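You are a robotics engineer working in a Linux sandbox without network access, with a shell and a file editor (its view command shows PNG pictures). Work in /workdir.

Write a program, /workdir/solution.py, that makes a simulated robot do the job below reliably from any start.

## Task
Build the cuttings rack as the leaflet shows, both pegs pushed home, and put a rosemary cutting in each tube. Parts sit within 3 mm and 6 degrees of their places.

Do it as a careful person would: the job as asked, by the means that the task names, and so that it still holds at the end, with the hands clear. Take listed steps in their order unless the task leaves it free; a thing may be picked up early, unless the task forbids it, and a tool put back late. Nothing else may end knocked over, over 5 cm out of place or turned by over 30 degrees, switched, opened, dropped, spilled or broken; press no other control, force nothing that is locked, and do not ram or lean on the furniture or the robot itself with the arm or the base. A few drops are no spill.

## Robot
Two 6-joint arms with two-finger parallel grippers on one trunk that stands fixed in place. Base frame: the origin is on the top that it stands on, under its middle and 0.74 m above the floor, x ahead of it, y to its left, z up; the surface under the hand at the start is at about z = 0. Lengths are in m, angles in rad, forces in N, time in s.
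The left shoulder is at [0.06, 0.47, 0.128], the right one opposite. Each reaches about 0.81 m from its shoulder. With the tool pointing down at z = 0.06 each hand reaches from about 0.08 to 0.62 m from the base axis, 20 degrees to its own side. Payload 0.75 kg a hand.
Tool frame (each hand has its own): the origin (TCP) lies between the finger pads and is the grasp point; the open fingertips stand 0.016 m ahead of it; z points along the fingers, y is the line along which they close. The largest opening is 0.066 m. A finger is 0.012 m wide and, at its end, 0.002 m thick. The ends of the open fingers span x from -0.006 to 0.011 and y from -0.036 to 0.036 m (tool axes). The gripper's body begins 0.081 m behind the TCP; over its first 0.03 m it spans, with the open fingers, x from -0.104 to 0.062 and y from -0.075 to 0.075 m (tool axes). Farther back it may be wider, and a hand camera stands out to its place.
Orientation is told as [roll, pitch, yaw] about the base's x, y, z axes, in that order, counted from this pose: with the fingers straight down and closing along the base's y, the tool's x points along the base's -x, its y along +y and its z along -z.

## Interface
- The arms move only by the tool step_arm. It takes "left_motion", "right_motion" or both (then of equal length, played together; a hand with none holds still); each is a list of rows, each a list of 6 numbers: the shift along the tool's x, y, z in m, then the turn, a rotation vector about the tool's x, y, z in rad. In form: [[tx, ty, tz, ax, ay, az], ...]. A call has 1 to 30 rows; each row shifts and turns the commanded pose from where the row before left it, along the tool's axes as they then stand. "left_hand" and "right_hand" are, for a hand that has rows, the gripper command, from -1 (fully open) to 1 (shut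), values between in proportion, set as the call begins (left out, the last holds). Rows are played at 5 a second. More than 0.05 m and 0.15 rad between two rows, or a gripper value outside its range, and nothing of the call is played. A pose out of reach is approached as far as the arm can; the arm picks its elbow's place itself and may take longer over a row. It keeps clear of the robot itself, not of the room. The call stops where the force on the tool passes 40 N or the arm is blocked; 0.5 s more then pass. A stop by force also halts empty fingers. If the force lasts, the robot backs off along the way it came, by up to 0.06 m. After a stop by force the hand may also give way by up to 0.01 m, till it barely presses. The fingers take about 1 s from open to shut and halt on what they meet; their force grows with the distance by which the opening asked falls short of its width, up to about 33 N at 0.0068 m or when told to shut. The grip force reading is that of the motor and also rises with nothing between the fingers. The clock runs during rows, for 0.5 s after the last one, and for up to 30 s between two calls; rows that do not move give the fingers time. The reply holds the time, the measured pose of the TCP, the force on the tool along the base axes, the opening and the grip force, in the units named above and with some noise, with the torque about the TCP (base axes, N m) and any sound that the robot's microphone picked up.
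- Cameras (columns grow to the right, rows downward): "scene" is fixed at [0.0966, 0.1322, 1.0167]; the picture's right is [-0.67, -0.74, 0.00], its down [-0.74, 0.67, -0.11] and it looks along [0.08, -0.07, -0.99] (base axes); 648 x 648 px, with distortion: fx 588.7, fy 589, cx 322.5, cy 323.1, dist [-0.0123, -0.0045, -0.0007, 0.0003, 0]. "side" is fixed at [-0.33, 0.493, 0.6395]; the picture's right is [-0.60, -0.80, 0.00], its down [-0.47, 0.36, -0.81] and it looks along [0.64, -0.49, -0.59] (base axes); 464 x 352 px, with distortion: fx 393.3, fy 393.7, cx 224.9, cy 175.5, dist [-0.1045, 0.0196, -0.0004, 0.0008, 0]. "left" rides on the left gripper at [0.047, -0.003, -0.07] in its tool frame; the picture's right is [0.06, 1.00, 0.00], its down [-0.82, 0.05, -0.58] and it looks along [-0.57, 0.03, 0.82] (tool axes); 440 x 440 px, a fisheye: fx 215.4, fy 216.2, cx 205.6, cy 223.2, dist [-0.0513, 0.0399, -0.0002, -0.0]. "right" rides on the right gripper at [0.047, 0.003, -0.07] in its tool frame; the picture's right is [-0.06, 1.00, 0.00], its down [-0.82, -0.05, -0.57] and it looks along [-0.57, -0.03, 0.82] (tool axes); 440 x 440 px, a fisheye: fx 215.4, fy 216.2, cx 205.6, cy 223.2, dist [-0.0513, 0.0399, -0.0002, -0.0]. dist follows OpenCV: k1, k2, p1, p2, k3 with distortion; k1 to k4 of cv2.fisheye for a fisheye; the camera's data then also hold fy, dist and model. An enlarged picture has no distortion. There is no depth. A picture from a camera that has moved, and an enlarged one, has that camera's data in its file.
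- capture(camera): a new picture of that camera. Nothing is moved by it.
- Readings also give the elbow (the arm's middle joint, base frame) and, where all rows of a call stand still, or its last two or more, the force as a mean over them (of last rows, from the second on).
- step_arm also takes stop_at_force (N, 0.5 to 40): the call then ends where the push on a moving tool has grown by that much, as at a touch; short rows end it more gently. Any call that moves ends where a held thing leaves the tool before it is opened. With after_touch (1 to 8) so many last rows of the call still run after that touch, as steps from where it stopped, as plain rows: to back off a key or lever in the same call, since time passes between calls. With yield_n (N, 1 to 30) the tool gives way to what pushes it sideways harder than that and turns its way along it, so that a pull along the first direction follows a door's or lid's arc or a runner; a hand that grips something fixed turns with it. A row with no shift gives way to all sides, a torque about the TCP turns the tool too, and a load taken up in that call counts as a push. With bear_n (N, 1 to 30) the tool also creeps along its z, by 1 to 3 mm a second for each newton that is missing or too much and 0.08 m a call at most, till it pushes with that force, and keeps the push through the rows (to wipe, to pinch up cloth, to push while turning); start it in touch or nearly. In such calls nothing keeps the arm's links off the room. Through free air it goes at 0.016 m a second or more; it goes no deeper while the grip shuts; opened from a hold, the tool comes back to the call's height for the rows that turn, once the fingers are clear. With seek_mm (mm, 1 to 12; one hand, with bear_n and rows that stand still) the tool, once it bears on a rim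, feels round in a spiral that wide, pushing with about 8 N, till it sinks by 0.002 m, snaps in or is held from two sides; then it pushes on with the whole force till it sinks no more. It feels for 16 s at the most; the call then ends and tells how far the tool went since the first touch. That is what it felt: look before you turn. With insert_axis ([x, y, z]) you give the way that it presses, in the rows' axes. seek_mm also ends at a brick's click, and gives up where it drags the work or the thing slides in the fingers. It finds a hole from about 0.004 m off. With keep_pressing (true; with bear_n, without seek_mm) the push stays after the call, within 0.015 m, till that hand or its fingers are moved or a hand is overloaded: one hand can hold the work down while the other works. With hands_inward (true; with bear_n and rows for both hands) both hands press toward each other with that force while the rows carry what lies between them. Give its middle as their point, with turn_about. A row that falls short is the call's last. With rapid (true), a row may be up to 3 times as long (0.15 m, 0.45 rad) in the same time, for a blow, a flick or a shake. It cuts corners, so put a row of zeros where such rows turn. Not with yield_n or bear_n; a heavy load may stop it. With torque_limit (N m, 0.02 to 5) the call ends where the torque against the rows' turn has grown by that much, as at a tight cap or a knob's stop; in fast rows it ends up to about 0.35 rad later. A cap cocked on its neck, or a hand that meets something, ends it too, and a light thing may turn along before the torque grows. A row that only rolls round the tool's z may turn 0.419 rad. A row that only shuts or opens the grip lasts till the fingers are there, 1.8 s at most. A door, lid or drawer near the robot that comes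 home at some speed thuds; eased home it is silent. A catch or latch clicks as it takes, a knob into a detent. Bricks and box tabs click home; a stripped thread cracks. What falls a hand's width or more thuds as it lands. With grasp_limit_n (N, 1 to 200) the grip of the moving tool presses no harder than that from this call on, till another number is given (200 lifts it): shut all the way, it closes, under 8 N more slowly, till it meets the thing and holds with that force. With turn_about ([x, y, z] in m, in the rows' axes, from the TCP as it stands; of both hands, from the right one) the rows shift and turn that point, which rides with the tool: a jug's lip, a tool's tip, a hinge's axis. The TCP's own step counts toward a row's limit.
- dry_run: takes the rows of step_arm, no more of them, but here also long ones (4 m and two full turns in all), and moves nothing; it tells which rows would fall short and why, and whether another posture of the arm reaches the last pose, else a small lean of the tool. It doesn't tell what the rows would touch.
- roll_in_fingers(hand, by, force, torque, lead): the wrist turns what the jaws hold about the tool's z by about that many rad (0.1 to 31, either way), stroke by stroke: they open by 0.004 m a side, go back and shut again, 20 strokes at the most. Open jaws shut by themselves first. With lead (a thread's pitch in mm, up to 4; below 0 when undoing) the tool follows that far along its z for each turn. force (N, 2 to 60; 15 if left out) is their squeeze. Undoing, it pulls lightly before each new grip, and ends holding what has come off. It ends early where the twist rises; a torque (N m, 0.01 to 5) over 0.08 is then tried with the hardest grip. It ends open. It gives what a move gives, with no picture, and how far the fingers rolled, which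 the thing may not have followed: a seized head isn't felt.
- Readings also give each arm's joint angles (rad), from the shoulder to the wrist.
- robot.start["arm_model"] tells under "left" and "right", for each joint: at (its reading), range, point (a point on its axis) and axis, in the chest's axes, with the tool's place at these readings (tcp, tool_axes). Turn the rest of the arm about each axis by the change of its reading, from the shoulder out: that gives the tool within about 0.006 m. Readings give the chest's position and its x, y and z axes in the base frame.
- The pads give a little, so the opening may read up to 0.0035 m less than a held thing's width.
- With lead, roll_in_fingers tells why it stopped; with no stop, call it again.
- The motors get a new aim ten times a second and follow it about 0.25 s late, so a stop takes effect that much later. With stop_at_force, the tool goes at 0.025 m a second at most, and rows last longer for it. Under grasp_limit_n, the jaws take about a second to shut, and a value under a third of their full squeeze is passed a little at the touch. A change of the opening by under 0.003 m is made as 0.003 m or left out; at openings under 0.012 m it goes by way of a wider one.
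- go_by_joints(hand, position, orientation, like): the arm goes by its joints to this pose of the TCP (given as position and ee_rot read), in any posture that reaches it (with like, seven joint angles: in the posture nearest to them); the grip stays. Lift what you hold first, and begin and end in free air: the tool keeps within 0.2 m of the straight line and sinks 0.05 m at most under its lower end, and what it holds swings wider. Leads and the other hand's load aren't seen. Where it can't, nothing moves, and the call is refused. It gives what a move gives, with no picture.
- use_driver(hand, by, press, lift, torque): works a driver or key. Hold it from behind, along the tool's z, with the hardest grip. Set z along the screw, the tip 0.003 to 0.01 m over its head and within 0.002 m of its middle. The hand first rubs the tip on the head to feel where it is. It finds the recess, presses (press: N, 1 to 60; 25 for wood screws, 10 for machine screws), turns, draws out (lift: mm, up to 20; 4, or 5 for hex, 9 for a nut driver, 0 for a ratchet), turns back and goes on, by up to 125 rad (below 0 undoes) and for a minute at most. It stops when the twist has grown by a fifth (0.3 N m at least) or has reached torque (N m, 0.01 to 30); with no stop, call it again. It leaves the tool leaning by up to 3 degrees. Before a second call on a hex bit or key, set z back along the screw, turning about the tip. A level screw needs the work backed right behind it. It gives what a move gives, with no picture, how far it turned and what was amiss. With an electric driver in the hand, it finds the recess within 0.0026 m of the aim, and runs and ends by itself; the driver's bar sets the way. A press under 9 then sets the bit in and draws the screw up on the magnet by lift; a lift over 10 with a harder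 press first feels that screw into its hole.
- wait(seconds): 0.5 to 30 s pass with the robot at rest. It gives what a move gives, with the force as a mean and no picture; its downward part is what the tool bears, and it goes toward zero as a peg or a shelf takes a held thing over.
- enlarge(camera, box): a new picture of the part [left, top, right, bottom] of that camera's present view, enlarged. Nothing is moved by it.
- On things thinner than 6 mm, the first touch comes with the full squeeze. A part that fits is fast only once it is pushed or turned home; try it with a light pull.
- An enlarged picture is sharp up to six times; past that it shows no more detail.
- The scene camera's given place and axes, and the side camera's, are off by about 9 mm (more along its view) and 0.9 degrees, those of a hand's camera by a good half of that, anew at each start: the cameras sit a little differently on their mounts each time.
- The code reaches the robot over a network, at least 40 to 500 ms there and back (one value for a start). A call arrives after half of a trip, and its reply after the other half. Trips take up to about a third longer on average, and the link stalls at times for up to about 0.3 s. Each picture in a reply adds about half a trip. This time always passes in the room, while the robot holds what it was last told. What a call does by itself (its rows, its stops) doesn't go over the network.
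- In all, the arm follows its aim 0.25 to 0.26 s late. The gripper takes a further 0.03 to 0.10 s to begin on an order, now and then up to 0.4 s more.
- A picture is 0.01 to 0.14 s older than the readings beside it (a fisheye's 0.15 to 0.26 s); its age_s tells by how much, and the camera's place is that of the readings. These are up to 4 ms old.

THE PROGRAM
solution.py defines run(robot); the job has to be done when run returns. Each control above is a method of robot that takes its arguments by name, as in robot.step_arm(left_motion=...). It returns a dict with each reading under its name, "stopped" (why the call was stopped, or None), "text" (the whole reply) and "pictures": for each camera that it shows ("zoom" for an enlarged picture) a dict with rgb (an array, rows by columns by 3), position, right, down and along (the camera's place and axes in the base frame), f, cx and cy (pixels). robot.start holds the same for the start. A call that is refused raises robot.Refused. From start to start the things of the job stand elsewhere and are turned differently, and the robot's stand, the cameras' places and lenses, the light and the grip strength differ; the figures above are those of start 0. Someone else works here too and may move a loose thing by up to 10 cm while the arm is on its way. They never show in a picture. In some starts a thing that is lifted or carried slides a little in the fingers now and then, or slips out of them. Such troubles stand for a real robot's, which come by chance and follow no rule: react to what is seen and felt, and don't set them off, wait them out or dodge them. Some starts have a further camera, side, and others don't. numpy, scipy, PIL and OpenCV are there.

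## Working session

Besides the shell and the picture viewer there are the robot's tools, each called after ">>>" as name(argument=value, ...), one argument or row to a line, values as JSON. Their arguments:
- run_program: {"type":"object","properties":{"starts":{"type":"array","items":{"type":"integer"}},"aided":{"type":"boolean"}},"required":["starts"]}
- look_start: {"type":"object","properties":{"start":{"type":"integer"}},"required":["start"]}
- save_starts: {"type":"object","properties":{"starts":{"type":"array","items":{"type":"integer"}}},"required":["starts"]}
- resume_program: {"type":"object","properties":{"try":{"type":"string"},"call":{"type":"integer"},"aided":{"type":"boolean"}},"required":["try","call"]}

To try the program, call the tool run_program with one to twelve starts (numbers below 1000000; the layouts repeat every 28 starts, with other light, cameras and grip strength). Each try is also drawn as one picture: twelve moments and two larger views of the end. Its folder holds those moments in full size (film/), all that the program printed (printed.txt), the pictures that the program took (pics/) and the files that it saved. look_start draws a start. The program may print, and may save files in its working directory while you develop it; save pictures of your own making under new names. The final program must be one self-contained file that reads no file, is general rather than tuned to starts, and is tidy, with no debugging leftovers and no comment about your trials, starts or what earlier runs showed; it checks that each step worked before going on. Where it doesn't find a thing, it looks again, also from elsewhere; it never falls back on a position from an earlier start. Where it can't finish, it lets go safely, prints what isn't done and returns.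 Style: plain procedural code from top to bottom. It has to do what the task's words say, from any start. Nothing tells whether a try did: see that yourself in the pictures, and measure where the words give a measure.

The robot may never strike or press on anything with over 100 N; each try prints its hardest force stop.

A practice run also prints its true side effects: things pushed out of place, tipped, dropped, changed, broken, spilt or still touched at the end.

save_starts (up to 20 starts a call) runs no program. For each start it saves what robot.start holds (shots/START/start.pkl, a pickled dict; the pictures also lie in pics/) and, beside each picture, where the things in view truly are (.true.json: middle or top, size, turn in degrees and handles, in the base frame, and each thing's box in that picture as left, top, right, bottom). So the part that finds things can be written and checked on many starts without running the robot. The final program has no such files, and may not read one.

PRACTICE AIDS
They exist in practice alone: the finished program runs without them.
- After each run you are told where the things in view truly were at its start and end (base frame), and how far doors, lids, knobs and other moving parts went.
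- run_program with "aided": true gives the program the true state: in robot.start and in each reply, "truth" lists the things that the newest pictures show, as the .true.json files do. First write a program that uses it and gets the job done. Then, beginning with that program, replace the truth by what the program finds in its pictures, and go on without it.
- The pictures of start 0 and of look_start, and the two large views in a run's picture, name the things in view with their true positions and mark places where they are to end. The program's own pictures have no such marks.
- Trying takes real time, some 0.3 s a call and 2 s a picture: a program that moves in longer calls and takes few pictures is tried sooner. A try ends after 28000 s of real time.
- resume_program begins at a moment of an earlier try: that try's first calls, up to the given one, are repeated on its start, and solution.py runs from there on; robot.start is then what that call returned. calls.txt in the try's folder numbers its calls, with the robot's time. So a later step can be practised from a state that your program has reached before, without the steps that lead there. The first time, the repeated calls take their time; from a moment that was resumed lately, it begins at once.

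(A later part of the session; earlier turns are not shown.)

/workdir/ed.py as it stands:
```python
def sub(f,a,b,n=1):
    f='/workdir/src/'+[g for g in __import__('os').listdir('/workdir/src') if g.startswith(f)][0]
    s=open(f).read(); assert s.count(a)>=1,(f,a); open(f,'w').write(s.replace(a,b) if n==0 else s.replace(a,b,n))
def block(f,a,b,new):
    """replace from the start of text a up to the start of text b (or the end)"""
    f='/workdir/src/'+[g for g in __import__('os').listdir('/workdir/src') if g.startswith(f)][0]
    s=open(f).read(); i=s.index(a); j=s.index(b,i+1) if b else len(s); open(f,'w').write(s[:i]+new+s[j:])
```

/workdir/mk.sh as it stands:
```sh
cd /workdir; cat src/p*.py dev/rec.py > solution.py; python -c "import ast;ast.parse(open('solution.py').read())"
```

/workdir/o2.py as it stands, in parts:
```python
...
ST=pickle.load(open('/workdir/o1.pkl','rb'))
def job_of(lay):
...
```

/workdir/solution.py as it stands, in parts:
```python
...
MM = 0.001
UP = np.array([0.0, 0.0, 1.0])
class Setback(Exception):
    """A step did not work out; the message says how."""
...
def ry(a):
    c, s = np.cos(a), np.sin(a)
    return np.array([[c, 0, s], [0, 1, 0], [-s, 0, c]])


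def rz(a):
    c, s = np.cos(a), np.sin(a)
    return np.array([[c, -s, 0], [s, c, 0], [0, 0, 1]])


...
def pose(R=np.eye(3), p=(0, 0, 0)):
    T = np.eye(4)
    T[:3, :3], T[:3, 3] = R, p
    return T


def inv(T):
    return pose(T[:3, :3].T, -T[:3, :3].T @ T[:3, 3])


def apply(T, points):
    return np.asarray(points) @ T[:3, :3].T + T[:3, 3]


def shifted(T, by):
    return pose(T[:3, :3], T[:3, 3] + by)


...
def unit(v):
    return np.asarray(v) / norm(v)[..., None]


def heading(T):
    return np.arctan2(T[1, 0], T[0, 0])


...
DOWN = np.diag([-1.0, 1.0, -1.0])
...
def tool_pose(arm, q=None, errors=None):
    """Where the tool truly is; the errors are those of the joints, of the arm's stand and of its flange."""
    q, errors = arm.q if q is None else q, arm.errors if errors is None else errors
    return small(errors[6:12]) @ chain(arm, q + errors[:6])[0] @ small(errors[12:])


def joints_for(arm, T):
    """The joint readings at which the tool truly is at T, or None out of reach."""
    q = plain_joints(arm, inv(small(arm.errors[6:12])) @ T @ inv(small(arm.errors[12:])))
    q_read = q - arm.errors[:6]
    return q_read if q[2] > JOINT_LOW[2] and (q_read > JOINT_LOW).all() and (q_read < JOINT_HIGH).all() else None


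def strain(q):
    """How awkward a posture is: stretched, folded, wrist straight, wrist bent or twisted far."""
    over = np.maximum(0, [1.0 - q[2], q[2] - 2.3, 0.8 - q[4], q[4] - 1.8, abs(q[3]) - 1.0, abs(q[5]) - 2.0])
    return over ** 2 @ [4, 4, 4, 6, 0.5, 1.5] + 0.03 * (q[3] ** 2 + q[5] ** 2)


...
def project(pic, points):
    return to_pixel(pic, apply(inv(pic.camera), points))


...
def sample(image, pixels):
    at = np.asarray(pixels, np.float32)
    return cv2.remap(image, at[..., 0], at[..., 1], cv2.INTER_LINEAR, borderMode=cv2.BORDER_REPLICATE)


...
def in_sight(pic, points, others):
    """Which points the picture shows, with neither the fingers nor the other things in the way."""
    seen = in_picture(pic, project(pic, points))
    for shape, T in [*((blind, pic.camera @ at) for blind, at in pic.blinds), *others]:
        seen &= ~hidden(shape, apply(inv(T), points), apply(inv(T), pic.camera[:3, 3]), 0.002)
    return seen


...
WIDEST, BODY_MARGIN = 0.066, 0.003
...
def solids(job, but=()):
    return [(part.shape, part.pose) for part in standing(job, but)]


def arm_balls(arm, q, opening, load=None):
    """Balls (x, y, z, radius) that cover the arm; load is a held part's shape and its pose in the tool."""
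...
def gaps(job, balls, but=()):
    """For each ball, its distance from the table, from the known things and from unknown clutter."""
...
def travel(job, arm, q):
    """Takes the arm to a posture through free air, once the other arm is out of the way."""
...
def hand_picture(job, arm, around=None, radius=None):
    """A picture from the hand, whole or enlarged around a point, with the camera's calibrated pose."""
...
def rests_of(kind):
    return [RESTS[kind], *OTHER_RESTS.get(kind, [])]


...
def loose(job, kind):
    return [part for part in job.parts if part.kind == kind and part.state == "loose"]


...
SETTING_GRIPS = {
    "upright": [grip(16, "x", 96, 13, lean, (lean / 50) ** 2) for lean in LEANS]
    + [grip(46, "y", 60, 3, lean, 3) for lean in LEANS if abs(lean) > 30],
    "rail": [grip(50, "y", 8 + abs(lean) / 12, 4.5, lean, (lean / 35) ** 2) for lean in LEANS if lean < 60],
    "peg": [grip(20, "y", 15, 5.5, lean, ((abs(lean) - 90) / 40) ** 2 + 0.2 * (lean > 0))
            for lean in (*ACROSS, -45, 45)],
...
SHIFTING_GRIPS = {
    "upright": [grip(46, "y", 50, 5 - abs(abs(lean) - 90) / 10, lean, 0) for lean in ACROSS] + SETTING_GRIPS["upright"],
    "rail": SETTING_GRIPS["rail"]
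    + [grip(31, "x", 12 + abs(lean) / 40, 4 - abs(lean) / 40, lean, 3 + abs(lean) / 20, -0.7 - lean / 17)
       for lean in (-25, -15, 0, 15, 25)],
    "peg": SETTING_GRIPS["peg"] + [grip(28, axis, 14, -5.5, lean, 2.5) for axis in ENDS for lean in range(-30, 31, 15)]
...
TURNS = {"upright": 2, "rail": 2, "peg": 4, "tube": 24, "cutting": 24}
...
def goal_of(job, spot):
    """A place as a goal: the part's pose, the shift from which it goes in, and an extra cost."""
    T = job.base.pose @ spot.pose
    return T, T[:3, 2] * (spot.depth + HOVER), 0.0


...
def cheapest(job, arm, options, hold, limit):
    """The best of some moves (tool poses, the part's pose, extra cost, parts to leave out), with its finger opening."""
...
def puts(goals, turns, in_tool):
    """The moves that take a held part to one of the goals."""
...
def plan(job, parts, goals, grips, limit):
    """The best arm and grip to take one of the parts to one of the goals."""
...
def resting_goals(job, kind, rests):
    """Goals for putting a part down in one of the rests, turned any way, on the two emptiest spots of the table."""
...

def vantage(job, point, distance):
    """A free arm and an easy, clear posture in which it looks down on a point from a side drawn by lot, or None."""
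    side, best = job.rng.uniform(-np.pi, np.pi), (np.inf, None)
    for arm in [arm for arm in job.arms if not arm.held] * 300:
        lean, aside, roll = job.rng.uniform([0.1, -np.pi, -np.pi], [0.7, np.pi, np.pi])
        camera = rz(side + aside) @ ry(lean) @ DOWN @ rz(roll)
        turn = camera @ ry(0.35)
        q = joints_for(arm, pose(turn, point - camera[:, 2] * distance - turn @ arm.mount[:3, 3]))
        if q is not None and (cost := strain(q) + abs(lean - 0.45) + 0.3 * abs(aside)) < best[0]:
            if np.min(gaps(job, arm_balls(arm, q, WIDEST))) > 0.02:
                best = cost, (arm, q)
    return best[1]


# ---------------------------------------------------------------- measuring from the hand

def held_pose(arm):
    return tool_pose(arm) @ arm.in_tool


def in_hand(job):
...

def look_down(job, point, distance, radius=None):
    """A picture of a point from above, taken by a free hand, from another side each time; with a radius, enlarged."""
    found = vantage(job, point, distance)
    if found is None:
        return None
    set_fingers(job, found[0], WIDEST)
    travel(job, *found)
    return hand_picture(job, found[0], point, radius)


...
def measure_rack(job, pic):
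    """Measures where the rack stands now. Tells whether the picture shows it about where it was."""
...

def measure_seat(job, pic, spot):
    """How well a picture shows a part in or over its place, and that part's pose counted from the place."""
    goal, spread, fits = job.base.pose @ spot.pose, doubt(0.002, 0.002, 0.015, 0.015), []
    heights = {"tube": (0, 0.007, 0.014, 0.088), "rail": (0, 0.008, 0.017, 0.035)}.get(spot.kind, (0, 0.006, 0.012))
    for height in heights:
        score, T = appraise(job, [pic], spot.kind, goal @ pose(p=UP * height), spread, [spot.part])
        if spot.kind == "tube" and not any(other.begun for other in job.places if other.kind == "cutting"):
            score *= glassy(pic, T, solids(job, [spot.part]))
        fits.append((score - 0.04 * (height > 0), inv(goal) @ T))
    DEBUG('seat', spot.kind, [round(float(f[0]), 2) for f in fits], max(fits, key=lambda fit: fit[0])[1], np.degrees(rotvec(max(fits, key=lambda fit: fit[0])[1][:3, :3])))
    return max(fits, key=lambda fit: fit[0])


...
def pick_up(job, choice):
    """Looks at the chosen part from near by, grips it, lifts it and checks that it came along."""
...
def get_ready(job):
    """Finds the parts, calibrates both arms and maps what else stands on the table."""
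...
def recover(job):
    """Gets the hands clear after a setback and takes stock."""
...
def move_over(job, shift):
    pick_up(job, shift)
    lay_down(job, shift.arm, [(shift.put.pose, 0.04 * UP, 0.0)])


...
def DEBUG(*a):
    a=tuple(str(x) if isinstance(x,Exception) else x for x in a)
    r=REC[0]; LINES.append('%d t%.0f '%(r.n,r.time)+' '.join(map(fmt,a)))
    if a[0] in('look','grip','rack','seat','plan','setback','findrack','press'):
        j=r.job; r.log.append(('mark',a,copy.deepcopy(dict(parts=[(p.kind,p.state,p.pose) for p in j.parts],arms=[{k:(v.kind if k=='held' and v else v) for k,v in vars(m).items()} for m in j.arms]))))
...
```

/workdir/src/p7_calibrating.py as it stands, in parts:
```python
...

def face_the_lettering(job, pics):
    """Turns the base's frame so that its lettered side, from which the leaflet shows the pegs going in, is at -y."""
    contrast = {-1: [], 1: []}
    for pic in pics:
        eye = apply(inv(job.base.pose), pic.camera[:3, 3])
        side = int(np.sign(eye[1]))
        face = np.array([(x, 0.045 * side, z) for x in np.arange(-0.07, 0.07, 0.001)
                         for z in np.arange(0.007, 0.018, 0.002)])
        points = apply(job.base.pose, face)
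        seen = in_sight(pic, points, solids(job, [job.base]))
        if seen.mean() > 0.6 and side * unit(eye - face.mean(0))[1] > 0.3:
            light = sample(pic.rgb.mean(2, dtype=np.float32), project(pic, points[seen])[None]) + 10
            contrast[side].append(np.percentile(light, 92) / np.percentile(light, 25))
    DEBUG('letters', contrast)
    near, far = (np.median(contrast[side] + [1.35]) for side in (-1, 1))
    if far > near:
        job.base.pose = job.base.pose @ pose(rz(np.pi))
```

```bash
cd /workdir && python - <<'E'
from ed import *
block('p8','def vantage(',None,'''def vantage(job, point, distance, side=None):
    """A free arm and an easy, clear posture in which it looks down on a point, or None.

    It looks aslant from about the side that is given as a heading, else steeply from one drawn by lot.
    """
    side, slant, leeway = (job.rng.uniform(-np.pi, np.pi), 0.45, np.pi) if side is None else (side, 0.75, 0.9)
    best = np.inf, None
    for arm in [arm for arm in job.arms if not arm.held] * 300:
        lean, aside, roll = job.rng.uniform([slant - 0.35, -leeway, -np.pi], [slant + 0.25, leeway, np.pi])
        camera = rz(side + aside) @ ry(lean) @ DOWN @ rz(roll)
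        turn = camera @ ry(0.35)
        q = joints_for(arm, pose(turn, point - camera[:, 2] * distance - turn @ arm.mount[:3, 3]))
        if q is not None and (cost := strain(q) + abs(lean - slant) + 0.3 * abs(aside)) < best[0]:
            if np.min(gaps(job, arm_balls(arm, q, WIDEST))) > 0.02:
                best = cost, (arm, q)
    return best[1]


''')
sub('p9','''def look_down(job, point, distance, radius=None):
    """A picture of a point from above, taken by a free hand, from another side each time; with a radius, enlarged."""
    found = vantage(job, point, distance)
''','''def look_down(job, point, distance, radius=None, side=None):
    """A picture of a point from above, taken by a free hand, from another place each time; with a radius, enlarged."""
    found = vantage(job, point, distance, side)
''')
s=open('src/p7_calibrating.py').read(); i=s.index('def face_the_lettering'); open('src/p7_calibrating.py','w').write(s[:i])
sub('p9','def measure_seat(','''def lettering(job, side):
    """How strongly a long side of the base is patterned along its length, or None if no near picture shows it."""
    strip = [(x, 0.045 * side, z) for z in np.linspace(0.008, 0.016, 9) for x in np.linspace(-0.07, 0.07, 281)]
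    for _ in range(3):
        middle, facing = apply(job.base.pose, np.mean(strip, 0)), heading(job.base.pose) + side * np.pi / 2
        pic = look_down(job, middle, 0.2, 0.1, facing)
        if pic and measure_rack(job, pic):
            points = apply(job.base.pose, strip)
            seen = in_sight(pic, points, solids(job, [job.base]))
            light = np.log(sample(pic.rgb.mean(2, dtype=np.float32), project(pic, points).reshape(9, -1, 2)) + 10)
            DEBUG('press', 'strip', side, seen.mean())
            if seen.mean() > 0.5:
                return np.abs(cv2.blur(light, (3, 3)) - cv2.blur(light, (21, 3))).ravel()[seen].mean()
    return None


def face_the_lettering(job):
    """Turns the base's frame so that its lettered side, from which the leaflet shows the pegs going in, is at -y."""
    near, far = (lettering(job, side) or FAINTEST_LETTERING for side in (-1, 1))
    DEBUG('letters', near * 100, far * 100, np.degrees(heading(job.base.pose)))
    if near == far:
        raise Setback("the base's lettering is not to be seen")
    if far > near:
        job.base.pose = job.base.pose @ pose(rz(np.pi))


def measure_seat(''')
sub('p9','''# ---------------------------------------------------------------- measuring from the hand

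''','''# ---------------------------------------------------------------- measuring from the hand

FAINTEST_LETTERING = 0.04


''')
sub('pz','face_the_lettering(job, pics)','face_the_lettering(job)')
E
cat > dev/x11.py <<'E'

def carry_out(job):
    def attempt(f):
        try: f()
        except Setback as e: DEBUG('setback',e); print('Setback',e); return False
        return True
    if not attempt(lambda: get_ready(job)): return False
    def rail():
        holes={'rail':SHIFTING_GRIPS['rail'][-5:]}; k=int(abs(job.base.pose[0,3])*1e5)%5
        parts=loose(job,'rail'); goals=[(T,w,0.0) for T,w,_ in resting_goals(job,'rail',rests_of('rail'))] or [(shifted(parts[0].pose,MM*UP),0.04*UP,0.0)]
        c=plan(job,parts,goals,{'rail':[holes['rail'][k]]},30.0)
        if not c.arm: c=plan(job,parts,goals,holes,30.0)
        DEBUG('plan','holes',k,len(goals),c.cost,c.arm and c.arm.name,c.arm and c.hold.cost)
        if c.arm: move_over(job,c)
    if not attempt(rail): attempt(lambda: recover(job))
    def tube():
        spot=job.places[6]; c=plan(job,loose(job,'tube'),[goal_of(job,spot)],SETTING_GRIPS,30.0); pick_up(job,c); arm=c.arm
        put=cheapest(job,arm,puts([goal_of(job,spot)],TURNS['tube'],arm.in_tool),arm.hold,60.0)
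        for k,by in enumerate(((0,0,0),(0.03,0.02,0),(-0.04,0.0,0.01),(0.07,0.03,0.0))):
            if k: travel(job,arm,joints_for(arm,shifted(put.pose@pose(p=UP*0.11)@inv(arm.in_tool),np.array(by))))
            DEBUG('press','plain',arm.name); hand_picture(job,arm)
            DEBUG('press','zoom',arm.name); hand_picture(job,arm,apply(held_pose(arm),0.095*UP),0.05)
    attempt(tube)
    return True
def withdraw(job,arm): pass
E
sh mk.sh; cat dev/x11.py >> solution.py; python - <<'E'
from o2 import *
for lay in sorted(ST):
    job=job_of(lay); row=[]
    for side in (-1,1):
        m=apply(job.base.pose,(0,0.045*side,0.012)); f=vantage(job,m,0.2,heading(job.base.pose)+side*np.pi/2)
        if f:
            eye=apply(inv(job.base.pose),(tool_pose(*f)@f[0].mount)[:3,3]); row.append('%s %.2f'%(f[0].name[0],side*unit(eye-(0,0.045*side,0.012))[1]))
        else: row.append('none')
    print(lay,row,end='; ')
E
```

```text
0 ['r 0.66', 'l 0.61']; 1 ['l 0.54', 'r 0.66']; 2 ['l 0.65', 'l 0.69']; 5 ['r 0.67', 'l 0.69']; 6 ['l 0.65', 'l 0.45']; 7 ['r 0.64', 'r 0.66']; 8 ['l 0.68', 'l 0.45']; 9 ['r 0.67', 'l 0.69']; 10 ['l 0.68', 'r 0.58']; 11 ['l 0.65', 'l 0.61']; 12 ['l 0.69', 'r 0.70']; 13 ['r 0.66', 'l 0.69']; 14 ['l 0.66', 'l 0.62']; 15 ['l 0.69', 'l 0.69']; 16 ['l 0.66', 'r 0.66']; 17 ['l 0.65', 'l 0.69']; 18 ['l 0.68', 'l 0.60']; 19 ['l 0.67', 'l 0.62']; 22 ['l 0.69', 'l 0.68']; 23 ['l 0.65', 'l 0.61']; 24 ['l 0.69', 'r 0.66']; 26 ['r 0.65', 'r 0.58']; 27 ['l 0.68', 'l 0.61']; 
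```

>>> run_program(
  starts=[138,57,78,124,126,128,129,131,71,140,141,135],
  aided=true,
)

```text
start 138: the program ran to its end; ended at 211 s after 74 calls; force stops 0; side effects: rack tube3 is still touched; picture: runs/041_start138/film.png
truly, at the start (base frame, m): slate base middle [0.256, 0.0, 0.012], turned -90.0 degrees; oak rail middle [0.441, 0.011, 0.008], turned 90.0 degrees; oak upright middle [0.376, 0.215, 0.081], turned -90.0 degrees; walnut peg middle [0.276, 0.222, 0.05], turned -94.0 degrees; clear tube middle [0.226, 0.275, 0.067], turned -90.0 degrees; clear tube middle [0.286, 0.275, 0.067], turned -90.0 degrees; clear tube middle [0.346, 0.275, 0.067], turned -90.0 degrees; clear tube middle [0.406, 0.275, 0.067], turned -90.0 degrees; oak upright middle [0.376, -0.215, 0.091], turned -90.0 degrees; walnut peg middle [0.256, -0.23, 0.06], turned -79.0 degrees; corked cutting middle [0.354, -0.111, 0.015], turned 29.0 degrees; corked cutting middle [0.121, -0.023, 0.015], turned 54.0 degrees; corked cutting middle [0.122, -0.104, 0.015], turned -131.0 degrees; corked cutting middle [0.467, -0.291, 0.014], turned 166.0 degrees; rack leaflet middle [0.602, 0.037, 0.133], turned -89.0 degrees; water tank middle [0.399, -0.405, 0.05], turned -90.0 degrees
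truly, at the end (base frame, m): slate base middle [0.256, 0.0, 0.012], turned -90.0 degrees; oak rail middle [0.441, 0.011, 0.008], turned 90.0 degrees; oak upright middle [0.376, 0.215, 0.081], turned -90.0 degrees; walnut peg middle [0.276, 0.222, 0.05], turned -94.0 degrees; clear tube middle [0.226, 0.275, 0.067], turned -90.0 degrees; clear tube middle [0.286, 0.275, 0.067], turned -90.0 degrees; clear tube middle [0.346, 0.275, 0.067], turned -90.0 degrees; clear tube middle [0.326, 0.058, 0.184], turned -135.0 degrees; oak upright middle [0.376, -0.215, 0.091], turned -90.0 degrees; walnut peg middle [0.256, -0.23, 0.06], turned -79.0 degrees; corked cutting middle [0.354, -0.111, 0.015], turned 29.0 degrees; corked cutting middle [0.121, -0.023, 0.015], turned 54.0 degrees; corked cutting middle [0.122, -0.104, 0.015], turned -131.0 degrees; corked cutting middle [0.467, -0.291, 0.014], turned 166.0 degrees; rack leaflet middle [0.602, 0.037, 0.133], turned -89.0 degrees; pipe cross middle [0.284, -0.515, 0.021], turned -90.0 degrees
The rack is built and planted.
t 209.1 1552

start 57: the program ran to its end; ended at 272 s after 93 calls; force stops 0; side effects: rack tube3 is still touched; picture: runs/041_start57/film.png
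truly, at the start (base frame, m): slate base middle [0.275, 0.048, 0.012], turned 98.0 degrees; oak rail middle [0.121, 0.065, 0.008], turned -82.0 degrees; oak upright middle [0.326, 0.265, 0.081], turned -90.0 degrees; walnut peg middle [0.205, 0.269, 0.05], turned -86.0 degrees; clear tube middle [0.176, 0.325, 0.067], turned -90.0 degrees; clear tube middle [0.236, 0.325, 0.067], turned -90.0 degrees; clear tube middle [0.296, 0.325, 0.067], turned -90.0 degrees; clear tube middle [0.356, 0.325, 0.067], turned -90.0 degrees; oak upright middle [0.326, -0.165, 0.091], turned -90.0 degrees; walnut peg middle [0.221, -0.182, 0.06], turned -89.0 degrees; corked cutting middle [0.313, -0.267, 0.014], turned -79.0 degrees; corked cutting middle [0.029, -0.15, 0.015], turned 85.0 degrees; corked cutting middle [0.123, -0.297, 0.015], turned 106.0 degrees; corked cutting middle [0.112, -0.211, 0.015], turned 163.0 degrees; tank strainer middle [0.384, -0.445, 0.016], turned -90.0 degrees; tank lid middle [0.389, -0.535, 0.015], turned -90.0 degrees
truly, at the end (base frame, m): slate base middle [0.275, 0.048, 0.012], turned 98.0 degrees; oak rail middle [0.121, 0.066, 0.008], turned -82.0 degrees; oak upright middle [0.326, 0.265, 0.081], turned -90.0 degrees; walnut peg middle [0.205, 0.269, 0.05], turned -86.0 degrees; clear tube middle [0.176, 0.325, 0.067], turned -90.0 degrees; clear tube middle [0.236, 0.325, 0.067], turned -90.0 degrees; clear tube middle [0.296, 0.325, 0.067], turned -90.0 degrees; clear tube middle [0.348, 0.051, 0.179], turned -122.0 degrees; oak upright middle [0.326, -0.165, 0.091], turned -90.0 degrees; walnut peg middle [0.221, -0.182, 0.06], turned -89.0 degrees; corked cutting middle [0.313, -0.267, 0.014], turned -79.0 degrees; corked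 cutting middle [0.029, -0.15, 0.015], turned 85.0 degrees; corked cutting middle [0.123, -0.297, 0.015], turned 106.0 degrees; corked cutting middle [0.112, -0.211, 0.015], turned 163.0 degrees; rack leaflet middle [0.544, 0.09, 0.133], turned -83.0 degrees; waterer base middle [0.259, -0.7, 0.022], turned -90.0 degrees
Setback the fingers did not close on the rail
The rack is built and planted.
t 270.8 1683

start 78: the program ran to its end; ended at 205 s after 77 calls; force stops 0; side effects: rack tube3 is still touched; picture: runs/041_start78/film.png
truly, at the start (base frame, m): slate base middle [0.139, 0.192, 0.012], turned 75.0 degrees; oak rail middle [0.395, 0.182, 0.008], turned -105.0 degrees; oak upright middle [0.376, 0.415, 0.081], turned -90.0 degrees; walnut peg middle [0.254, 0.424, 0.05], turned -84.0 degrees; clear tube middle [0.226, 0.475, 0.067], turned -90.0 degrees; clear tube middle [0.286, 0.475, 0.067], turned -90.0 degrees; clear tube middle [0.346, 0.475, 0.067], turned -90.0 degrees; clear tube middle [0.406, 0.475, 0.067], turned -90.0 degrees; oak upright middle [0.376, -0.015, 0.091], turned -90.0 degrees; walnut peg middle [0.254, -0.017, 0.06], turned -82.0 degrees; corked cutting middle [0.301, 0.079, 0.015], turned 82.0 degrees; corked cutting middle [0.165, -0.073, 0.015], turned 38.0 degrees; corked cutting middle [0.571, -0.093, 0.015], turned -33.0 degrees; corked cutting middle [0.256, -0.167, 0.015], turned -175.0 degrees; waterer leaflet middle [0.593, -0.55, 0.133], turned -90.0 degrees; tank lid middle [0.439, -0.385, 0.015], turned -90.0 degrees
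truly, at the end (base frame, m): slate base middle [0.139, 0.192, 0.012], turned 75.0 degrees; oak rail middle [0.395, 0.182, 0.008], turned -105.0 degrees; oak upright middle [0.376, 0.415, 0.081], turned -90.0 degrees; walnut peg middle [0.254, 0.424, 0.05], turned -84.0 degrees; clear tube middle [0.226, 0.475, 0.067], turned -90.0 degrees; clear tube middle [0.286, 0.475, 0.067], turned -90.0 degrees; clear tube middle [0.346, 0.475, 0.067], turned -90.0 degrees; clear tube middle [0.203, 0.198, 0.181], turned -165.0 degrees; oak upright middle [0.376, -0.015, 0.091], turned -90.0 degrees; walnut peg middle [0.254, -0.017, 0.06], turned -82.0 degrees; corked cutting middle [0.301, 0.079, 0.015], turned 82.0 degrees; corked cutting middle [0.165, -0.073, 0.015], turned 38.0 degrees; corked cutting middle [0.571, -0.093, 0.015], turned -33.0 degrees; corked cutting middle [0.256, -0.167, 0.015], turned -175.0 degrees; potted herb middle [0.224, -0.725, 0.042], turned -90.0 degrees; waterer base middle [0.309, -0.55, 0.022], turned -90.0 degrees
The rack is built and planted.
t 203.8 1490

start 124: the program ran to its end; ended at 201 s after 75 calls; force stops 0; side effects: rack tube3 is still touched; picture: runs/041_start124/film.png
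truly, at the start (base frame, m): slate base middle [0.172, 0.194, 0.012], turned 134.0 degrees; oak rail middle [0.388, 0.195, 0.008], turned 81.0 degrees; oak upright middle [0.376, 0.415, 0.081], turned -90.0 degrees; walnut peg middle [0.24, 0.432, 0.05], turned -87.0 degrees; clear tube middle [0.226, 0.475, 0.067], turned -90.0 degrees; clear tube middle [0.286, 0.475, 0.067], turned -90.0 degrees; clear tube middle [0.346, 0.475, 0.067], turned -90.0 degrees; clear tube middle [0.406, 0.475, 0.067], turned -90.0 degrees; oak upright middle [0.376, -0.015, 0.091], turned -90.0 degrees; walnut peg middle [0.255, -0.018, 0.06], turned -87.0 degrees; corked cutting middle [0.085, -0.028, 0.015], turned 8.0 degrees; corked cutting middle [0.286, -0.075, 0.055], turned -90.0 degrees; corked cutting middle [0.549, -0.038, 0.015], turned -106.0 degrees; corked cutting middle [0.176, -0.162, 0.015], turned -125.0 degrees; waterer leaflet middle [0.593, -0.55, 0.133], turned -90.0 degrees; tank lid middle [0.439, -0.385, 0.015], turned -90.0 degrees
truly, at the end (base frame, m): slate base middle [0.172, 0.194, 0.012], turned 134.0 degrees; oak rail middle [0.388, 0.195, 0.008], turned 81.0 degrees; oak upright middle [0.376, 0.415, 0.081], turned -90.0 degrees; walnut peg middle [0.24, 0.432, 0.05], turned -87.0 degrees; clear tube middle [0.226, 0.475, 0.067], turned -90.0 degrees; clear tube middle [0.286, 0.475, 0.067], turned -90.0 degrees; clear tube middle [0.346, 0.475, 0.067], turned -90.0 degrees; clear tube middle [0.263, 0.207, 0.178], turned -151.0 degrees; oak upright middle [0.376, -0.015, 0.091], turned -90.0 degrees; walnut peg middle [0.255, -0.018, 0.06], turned -87.0 degrees; corked cutting middle [0.085, -0.028, 0.015], turned 8.0 degrees; corked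 cutting middle [0.286, -0.075, 0.055], turned -90.0 degrees; corked cutting middle [0.549, -0.038, 0.015], turned -106.0 degrees; corked cutting middle [0.176, -0.162, 0.015], turned -125.0 degrees; potted herb middle [0.224, -0.725, 0.042], turned -90.0 degrees; waterer base middle [0.309, -0.55, 0.022], turned -90.0 degrees
The rack is built and planted.
t 199.6 1531

start 126: the simulator could not run this start; take another

start 128: the simulator could not run this start; take another

start 129: the simulator could not run this start; take another

start 131: the simulator could not run this start; take another

start 71: the program ran to its end; ended at 203 s after 75 calls; force stops 0; side effects: rack tube3 is still touched; picture: runs/041_start71/film.png
truly, at the start (base frame, m): slate base middle [0.165, 0.076, 0.012], turned -106.0 degrees; oak rail middle [0.345, 0.085, 0.008], turned -100.0 degrees; oak upright middle [0.376, 0.315, 0.081], turned -90.0 degrees; walnut peg middle [0.254, 0.32, 0.05], turned -85.0 degrees; clear tube middle [0.226, 0.375, 0.067], turned -90.0 degrees; clear tube middle [0.286, 0.375, 0.067], turned -90.0 degrees; clear tube middle [0.346, 0.375, 0.067], turned -90.0 degrees; clear tube middle [0.406, 0.375, 0.067], turned -90.0 degrees; oak upright middle [0.376, -0.115, 0.091], turned -90.0 degrees; walnut peg middle [0.276, -0.135, 0.06], turned -82.0 degrees; corked cutting middle [0.209, -0.265, 0.015], turned -9.0 degrees; corked cutting middle [0.159, -0.152, 0.015], turned -28.0 degrees; corked cutting middle [0.041, -0.219, 0.015], turned -105.0 degrees; corked cutting middle [0.423, -0.237, 0.015], turned 86.0 degrees; rack leaflet middle [0.59, 0.146, 0.133], turned -85.0 degrees; water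 tank middle [0.399, -0.305, 0.05], turned -90.0 degrees
truly, at the end (base frame, m): slate base middle [0.165, 0.076, 0.012], turned -106.0 degrees; oak rail middle [0.345, 0.085, 0.008], turned -100.0 degrees; oak upright middle [0.376, 0.315, 0.081], turned -90.0 degrees; walnut peg middle [0.254, 0.32, 0.05], turned -85.0 degrees; clear tube middle [0.226, 0.375, 0.067], turned -90.0 degrees; clear tube middle [0.286, 0.375, 0.067], turned -90.0 degrees; clear tube middle [0.346, 0.375, 0.067], turned -90.0 degrees; clear tube middle [0.242, 0.13, 0.179], turned -151.0 degrees; oak upright middle [0.376, -0.115, 0.091], turned -90.0 degrees; walnut peg middle [0.276, -0.135, 0.06], turned -82.0 degrees; corked cutting middle [0.209, -0.265, 0.015], turned -9.0 degrees; corked cutting middle [0.159, -0.152, 0.015], turned -28.0 degrees; corked cutting middle [0.041, -0.219, 0.015], turned -105.0 degrees; corked cutting middle [0.423, -0.237, 0.015], turned 86.0 degrees; waterer base middle [0.309, -0.65, 0.022], turned -90.0 degrees; pipe cross middle [0.284, -0.415, 0.021], turned -90.0 degrees
The rack is built and planted.
t 201.8 1558

start 140: the program ran to its end; ended at 214 s after 74 calls; force stops 0; side effects: rack tube3 is still touched; picture: runs/041_start140/film.png
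truly, at the start (base frame, m): slate base middle [0.192, 0.134, 0.012], turned 54.0 degrees; oak rail middle [0.386, 0.122, 0.008], turned -89.0 degrees; oak upright middle [0.376, 0.315, 0.081], turned -90.0 degrees; walnut peg middle [0.264, 0.321, 0.05], turned -86.0 degrees; clear tube middle [0.226, 0.375, 0.067], turned -90.0 degrees; clear tube middle [0.286, 0.375, 0.067], turned -90.0 degrees; clear tube middle [0.346, 0.375, 0.067], turned -90.0 degrees; clear tube middle [0.406, 0.375, 0.067], turned -90.0 degrees; oak upright middle [0.376, -0.115, 0.091], turned -90.0 degrees; walnut peg middle [0.273, -0.132, 0.06], turned -75.0 degrees; corked cutting middle [0.272, -0.07, 0.014], turned -105.0 degrees; corked cutting middle [0.466, -0.162, 0.015], turned -158.0 degrees; corked cutting middle [0.371, -0.224, 0.015], turned 76.0 degrees; corked cutting middle [0.089, -0.241, 0.015], turned -172.0 degrees; rack leaflet middle [0.598, 0.116, 0.133], turned -85.0 degrees; water tank middle [0.399, -0.305, 0.05], turned -90.0 degrees
truly, at the end (base frame, m): slate base middle [0.192, 0.134, 0.012], turned 54.0 degrees; oak rail middle [0.386, 0.122, 0.008], turned -89.0 degrees; oak upright middle [0.376, 0.315, 0.081], turned -90.0 degrees; walnut peg middle [0.264, 0.321, 0.05], turned -86.0 degrees; clear tube middle [0.226, 0.375, 0.067], turned -90.0 degrees; clear tube middle [0.286, 0.375, 0.067], turned -90.0 degrees; clear tube middle [0.346, 0.375, 0.067], turned -90.0 degrees; clear tube middle [0.247, 0.139, 0.182], turned -141.0 degrees; oak upright middle [0.376, -0.115, 0.091], turned -90.0 degrees; walnut peg middle [0.273, -0.132, 0.06], turned -75.0 degrees; corked cutting middle [0.272, -0.07, 0.014], turned -105.0 degrees; corked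 cutting middle [0.466, -0.162, 0.015], turned -158.0 degrees; corked cutting middle [0.371, -0.224, 0.015], turned 76.0 degrees; corked cutting middle [0.089, -0.241, 0.015], turned -172.0 degrees; waterer base middle [0.309, -0.65, 0.022], turned -90.0 degrees; pipe cross middle [0.284, -0.415, 0.021], turned -90.0 degrees
The rack is built and planted.
t 212.1 1583

start 141: the program ran to its end; ended at 226 s after 77 calls; force stops 0; side effects: rack tube3 is still touched; picture: runs/041_start141/film.png
truly, at the start (base frame, m): slate base middle [0.275, 0.048, 0.012], turned 98.0 degrees; oak rail middle [0.121, 0.065, 0.008], turned -82.0 degrees; oak upright middle [0.326, 0.265, 0.081], turned -90.0 degrees; walnut peg middle [0.205, 0.269, 0.05], turned -86.0 degrees; clear tube middle [0.176, 0.325, 0.067], turned -90.0 degrees; clear tube middle [0.236, 0.325, 0.067], turned -90.0 degrees; clear tube middle [0.296, 0.325, 0.067], turned -90.0 degrees; clear tube middle [0.356, 0.325, 0.067], turned -90.0 degrees; oak upright middle [0.326, -0.165, 0.091], turned -90.0 degrees; walnut peg middle [0.221, -0.182, 0.06], turned -89.0 degrees; corked cutting middle [0.313, -0.267, 0.014], turned -79.0 degrees; corked cutting middle [0.029, -0.15, 0.015], turned 85.0 degrees; corked cutting middle [0.123, -0.297, 0.015], turned 106.0 degrees; corked cutting middle [0.112, -0.211, 0.015], turned 163.0 degrees; tank strainer middle [0.384, -0.445, 0.016], turned -90.0 degrees; tank lid middle [0.389, -0.535, 0.015], turned -90.0 degrees
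truly, at the end (base frame, m): slate base middle [0.275, 0.048, 0.012], turned 98.0 degrees; oak rail middle [0.121, 0.065, 0.008], turned -82.0 degrees; oak upright middle [0.326, 0.265, 0.081], turned -90.0 degrees; walnut peg middle [0.205, 0.269, 0.05], turned -86.0 degrees; clear tube middle [0.176, 0.325, 0.067], turned -90.0 degrees; clear tube middle [0.236, 0.325, 0.067], turned -90.0 degrees; clear tube middle [0.296, 0.325, 0.067], turned -90.0 degrees; clear tube middle [0.35, 0.05, 0.183], turned -126.0 degrees; oak upright middle [0.326, -0.165, 0.091], turned -90.0 degrees; walnut peg middle [0.221, -0.182, 0.06], turned -89.0 degrees; corked cutting middle [0.313, -0.267, 0.014], turned -79.0 degrees; corked cutting middle [0.029, -0.15, 0.015], turned 85.0 degrees; corked cutting middle [0.123, -0.297, 0.015], turned 106.0 degrees; corked cutting middle [0.112, -0.211, 0.015], turned 163.0 degrees; rack leaflet middle [0.544, 0.09, 0.133], turned -83.0 degrees; waterer base middle [0.259, -0.7, 0.022], turned -90.0 degrees
The rack is built and planted.
t 223.6 1576

start 135: the program ran to its end; ended at 220 s after 75 calls; force stops 0; side effects: rack tube2 is still touched; picture: runs/041_start135/film.png
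truly, at the start (base frame, m): slate base middle [0.152, 0.198, 0.012], turned -121.0 degrees; oak rail middle [0.362, 0.208, 0.008], turned -83.0 degrees; oak upright middle [0.376, 0.415, 0.081], turned -90.0 degrees; walnut peg middle [0.256, 0.417, 0.05], turned -91.0 degrees; clear tube middle [0.226, 0.475, 0.067], turned -90.0 degrees; clear tube middle [0.286, 0.475, 0.067], turned -90.0 degrees; clear tube middle [0.346, 0.475, 0.067], turned -90.0 degrees; clear tube middle [0.406, 0.475, 0.067], turned -90.0 degrees; oak upright middle [0.376, -0.015, 0.091], turned -90.0 degrees; walnut peg middle [0.236, -0.035, 0.06], turned -91.0 degrees; corked cutting middle [0.266, -0.221, 0.014], turned 82.0 degrees; corked cutting middle [0.54, -0.06, 0.015], turned 76.0 degrees; corked cutting middle [0.17, -0.025, 0.015], turned -22.0 degrees; corked cutting middle [0.153, -0.152, 0.015], turned -138.0 degrees; tank lid middle [0.439, -0.385, 0.015], turned -90.0 degrees; waterer base middle [0.309, -0.55, 0.022], turned -90.0 degrees
truly, at the end (base frame, m): slate base middle [0.152, 0.198, 0.012], turned -121.0 degrees; oak rail middle [0.362, 0.208, 0.008], turned -83.0 degrees; oak upright middle [0.376, 0.415, 0.081], turned -90.0 degrees; walnut peg middle [0.256, 0.417, 0.05], turned -91.0 degrees; clear tube middle [0.226, 0.475, 0.067], turned -90.0 degrees; clear tube middle [0.286, 0.475, 0.067], turned -90.0 degrees; clear tube middle [0.235, 0.249, 0.182], turned -166.0 degrees; clear tube middle [0.406, 0.475, 0.067], turned -90.0 degrees; oak upright middle [0.376, -0.015, 0.091], turned -90.0 degrees; walnut peg middle [0.236, -0.035, 0.06], turned -91.0 degrees; corked cutting middle [0.266, -0.221, 0.014], turned 82.0 degrees; corked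 cutting middle [0.54, -0.06, 0.015], turned 76.0 degrees; corked cutting middle [0.17, -0.025, 0.015], turned -22.0 degrees; corked cutting middle [0.153, -0.152, 0.015], turned -138.0 degrees; potted herb middle [0.224, -0.725, 0.042], turned -90.0 degrees; waterer base middle [0.309, -0.55, 0.022], turned -90.0 degrees
The rack is built and planted.
t 217.9 1557
```

```bash
cd /workdir; for d in runs/041*; do echo "== $d"; [ -f $d/debug.txt ] && grep -E "letters|strip|holes|setback| rack |closed|arrive" $d/debug.txt | cut -c1-120; done; ls runs/041_start126 2>/dev/null
```

```text
== runs/041_start124
46 t145 rack 0.93 377 [ 0.01  0.48  0.72  0.03 -0.   -0.14]
46 t145 press strip -1 1.00
51 t162 rack 0.81 323 [-0.03  0.3  -0.59  0.05 -0.03  0.29]
51 t162 press strip 1 1.00
51 t162 letters 1.33 17.50 -46.20
51 t162 plan holes 4 1 30.00 None None
60 t180 arrive [ 0.31  0.1  -0.32]
61 t182 closed 24.60
== runs/041_start126
== runs/041_start128
== runs/041_start129
== runs/041_start131
== runs/041_start135
48 t169 rack 0.89 394 [ 0.11 -0.46  0.05  0.   -0.02  0.  ]
48 t169 press strip -1 1.00
51 t176 rack 0.88 384 [-0.43  0.61  0.68  0.03 -0.04 -0.11]
51 t176 press strip 1 1.00
51 t176 letters 4.87 21.09 58.35
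51 t176 plan holes 0 1 30.00 None None
60 t197 arrive [-0.43  0.58  0.14]
61 t199 closed 24.40
== runs/041_start138
46 t153 rack 0.81 302 [-0.78 -0.46  0.84  0.01 -0.01  0.17]
46 t153 press strip -1 1.00
49 t162 rack 0.92 355 [ 0.58  1.38  0.06  0.04 -0.02  0.02]
49 t162 press strip 1 0.99
49 t162 letters 3.73 19.79 89.34
49 t162 plan holes 1 1 30.00 None None
59 t188 arrive [-0.27  0.12  0.  ]
60 t190 closed 24.40
== runs/041_start140
45 t152 rack 0.91 334 [-0.92 -0.94 -0.07 -0.03 -0.01  0.15]
45 t152 press strip -1 1.00
50 t171 rack 0.87 381 [ 1.17  0.62  0.86 -0.05  0.   -0.07]
50 t171 press strip 1 1.00
50 t171 letters 18.88 1.91 55.00
50 t171 plan holes 4 1 30.00 None None
59 t192 arrive [-0.28  0.77 -0.  ]
60 t194 closed 24.00
== runs/041_start141
47 t158 rack 0.78 317 [ 0.54 -0.8   0.75 -0.03 -0.01 -0.17]
47 t158 press strip -1 1.00
52 t176 rack 0.92 379 [-1.07  1.03 -0.02 -0.01  0.03  0.24]
52 t176 press strip 1 1.00
52 t176 letters 18.78 1.66 99.42
52 t176 plan holes 4 1 30.00 None None
62 t204 arrive [-0.57  1.33 -0.11]
63 t206 closed 24.80
== runs/041_start57
46 t155 rack 0.75 377 [ 1.05 -0.62  0.74 -0.03 -0.03 -0.01]
46 t155 press strip -1 1.00
50 t171 rack 0.94 377 [-1.61  1.11 -0.25 -0.01  0.03  0.15]
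50 t171 press strip 1 1.00
50 t171 letters 16.93 1.15 98.28
50 t171 plan holes 3 2 3.94 left 3.75
60 t197 arrive [ 1.08 -0.05 -0.1 ]
61 t199 closed 24.90
62 t200 setback the fingers did not close on the rail
78 t253 arrive [ 0.34 -0.05 -0.13]
79 t254 closed 24.40
== runs/041_start71
48 t154 rack 0.86 394 [-0.2  -0.51  0.34 -0.12  0.04  0.03]
48 t154 press strip -1 1.00
51 t163 rack 0.93 304 [-0.87 -0.17  0.37 -0.03 -0.02  0.06]
51 t163 press strip 1 1.00
51 t163 letters 19.36 2.67 -105.42
51 t163 plan holes 1 1 30.00 None None
60 t183 arrive [-0.34  0.05 -0.61]
61 t186 closed 23.90
== runs/041_start78
49 t158 rack 0.85 382 [-0.24 -0.5   0.19 -0.04 -0.03 -0.06]
49 t158 press strip -1 1.00
53 t168 rack 0.90 380 [ 0.47  1.29  0.31  0.03 -0.06  0.15]
53 t168 press strip 1 1.00
53 t168 letters 3.51 20.39 -105.01
53 t168 plan holes 3 1 30.00 None None
62 t185 arrive [ 0.16  0.17 -0.77]
63 t187 closed 24.40
pics
printed.txt
solution.py
```

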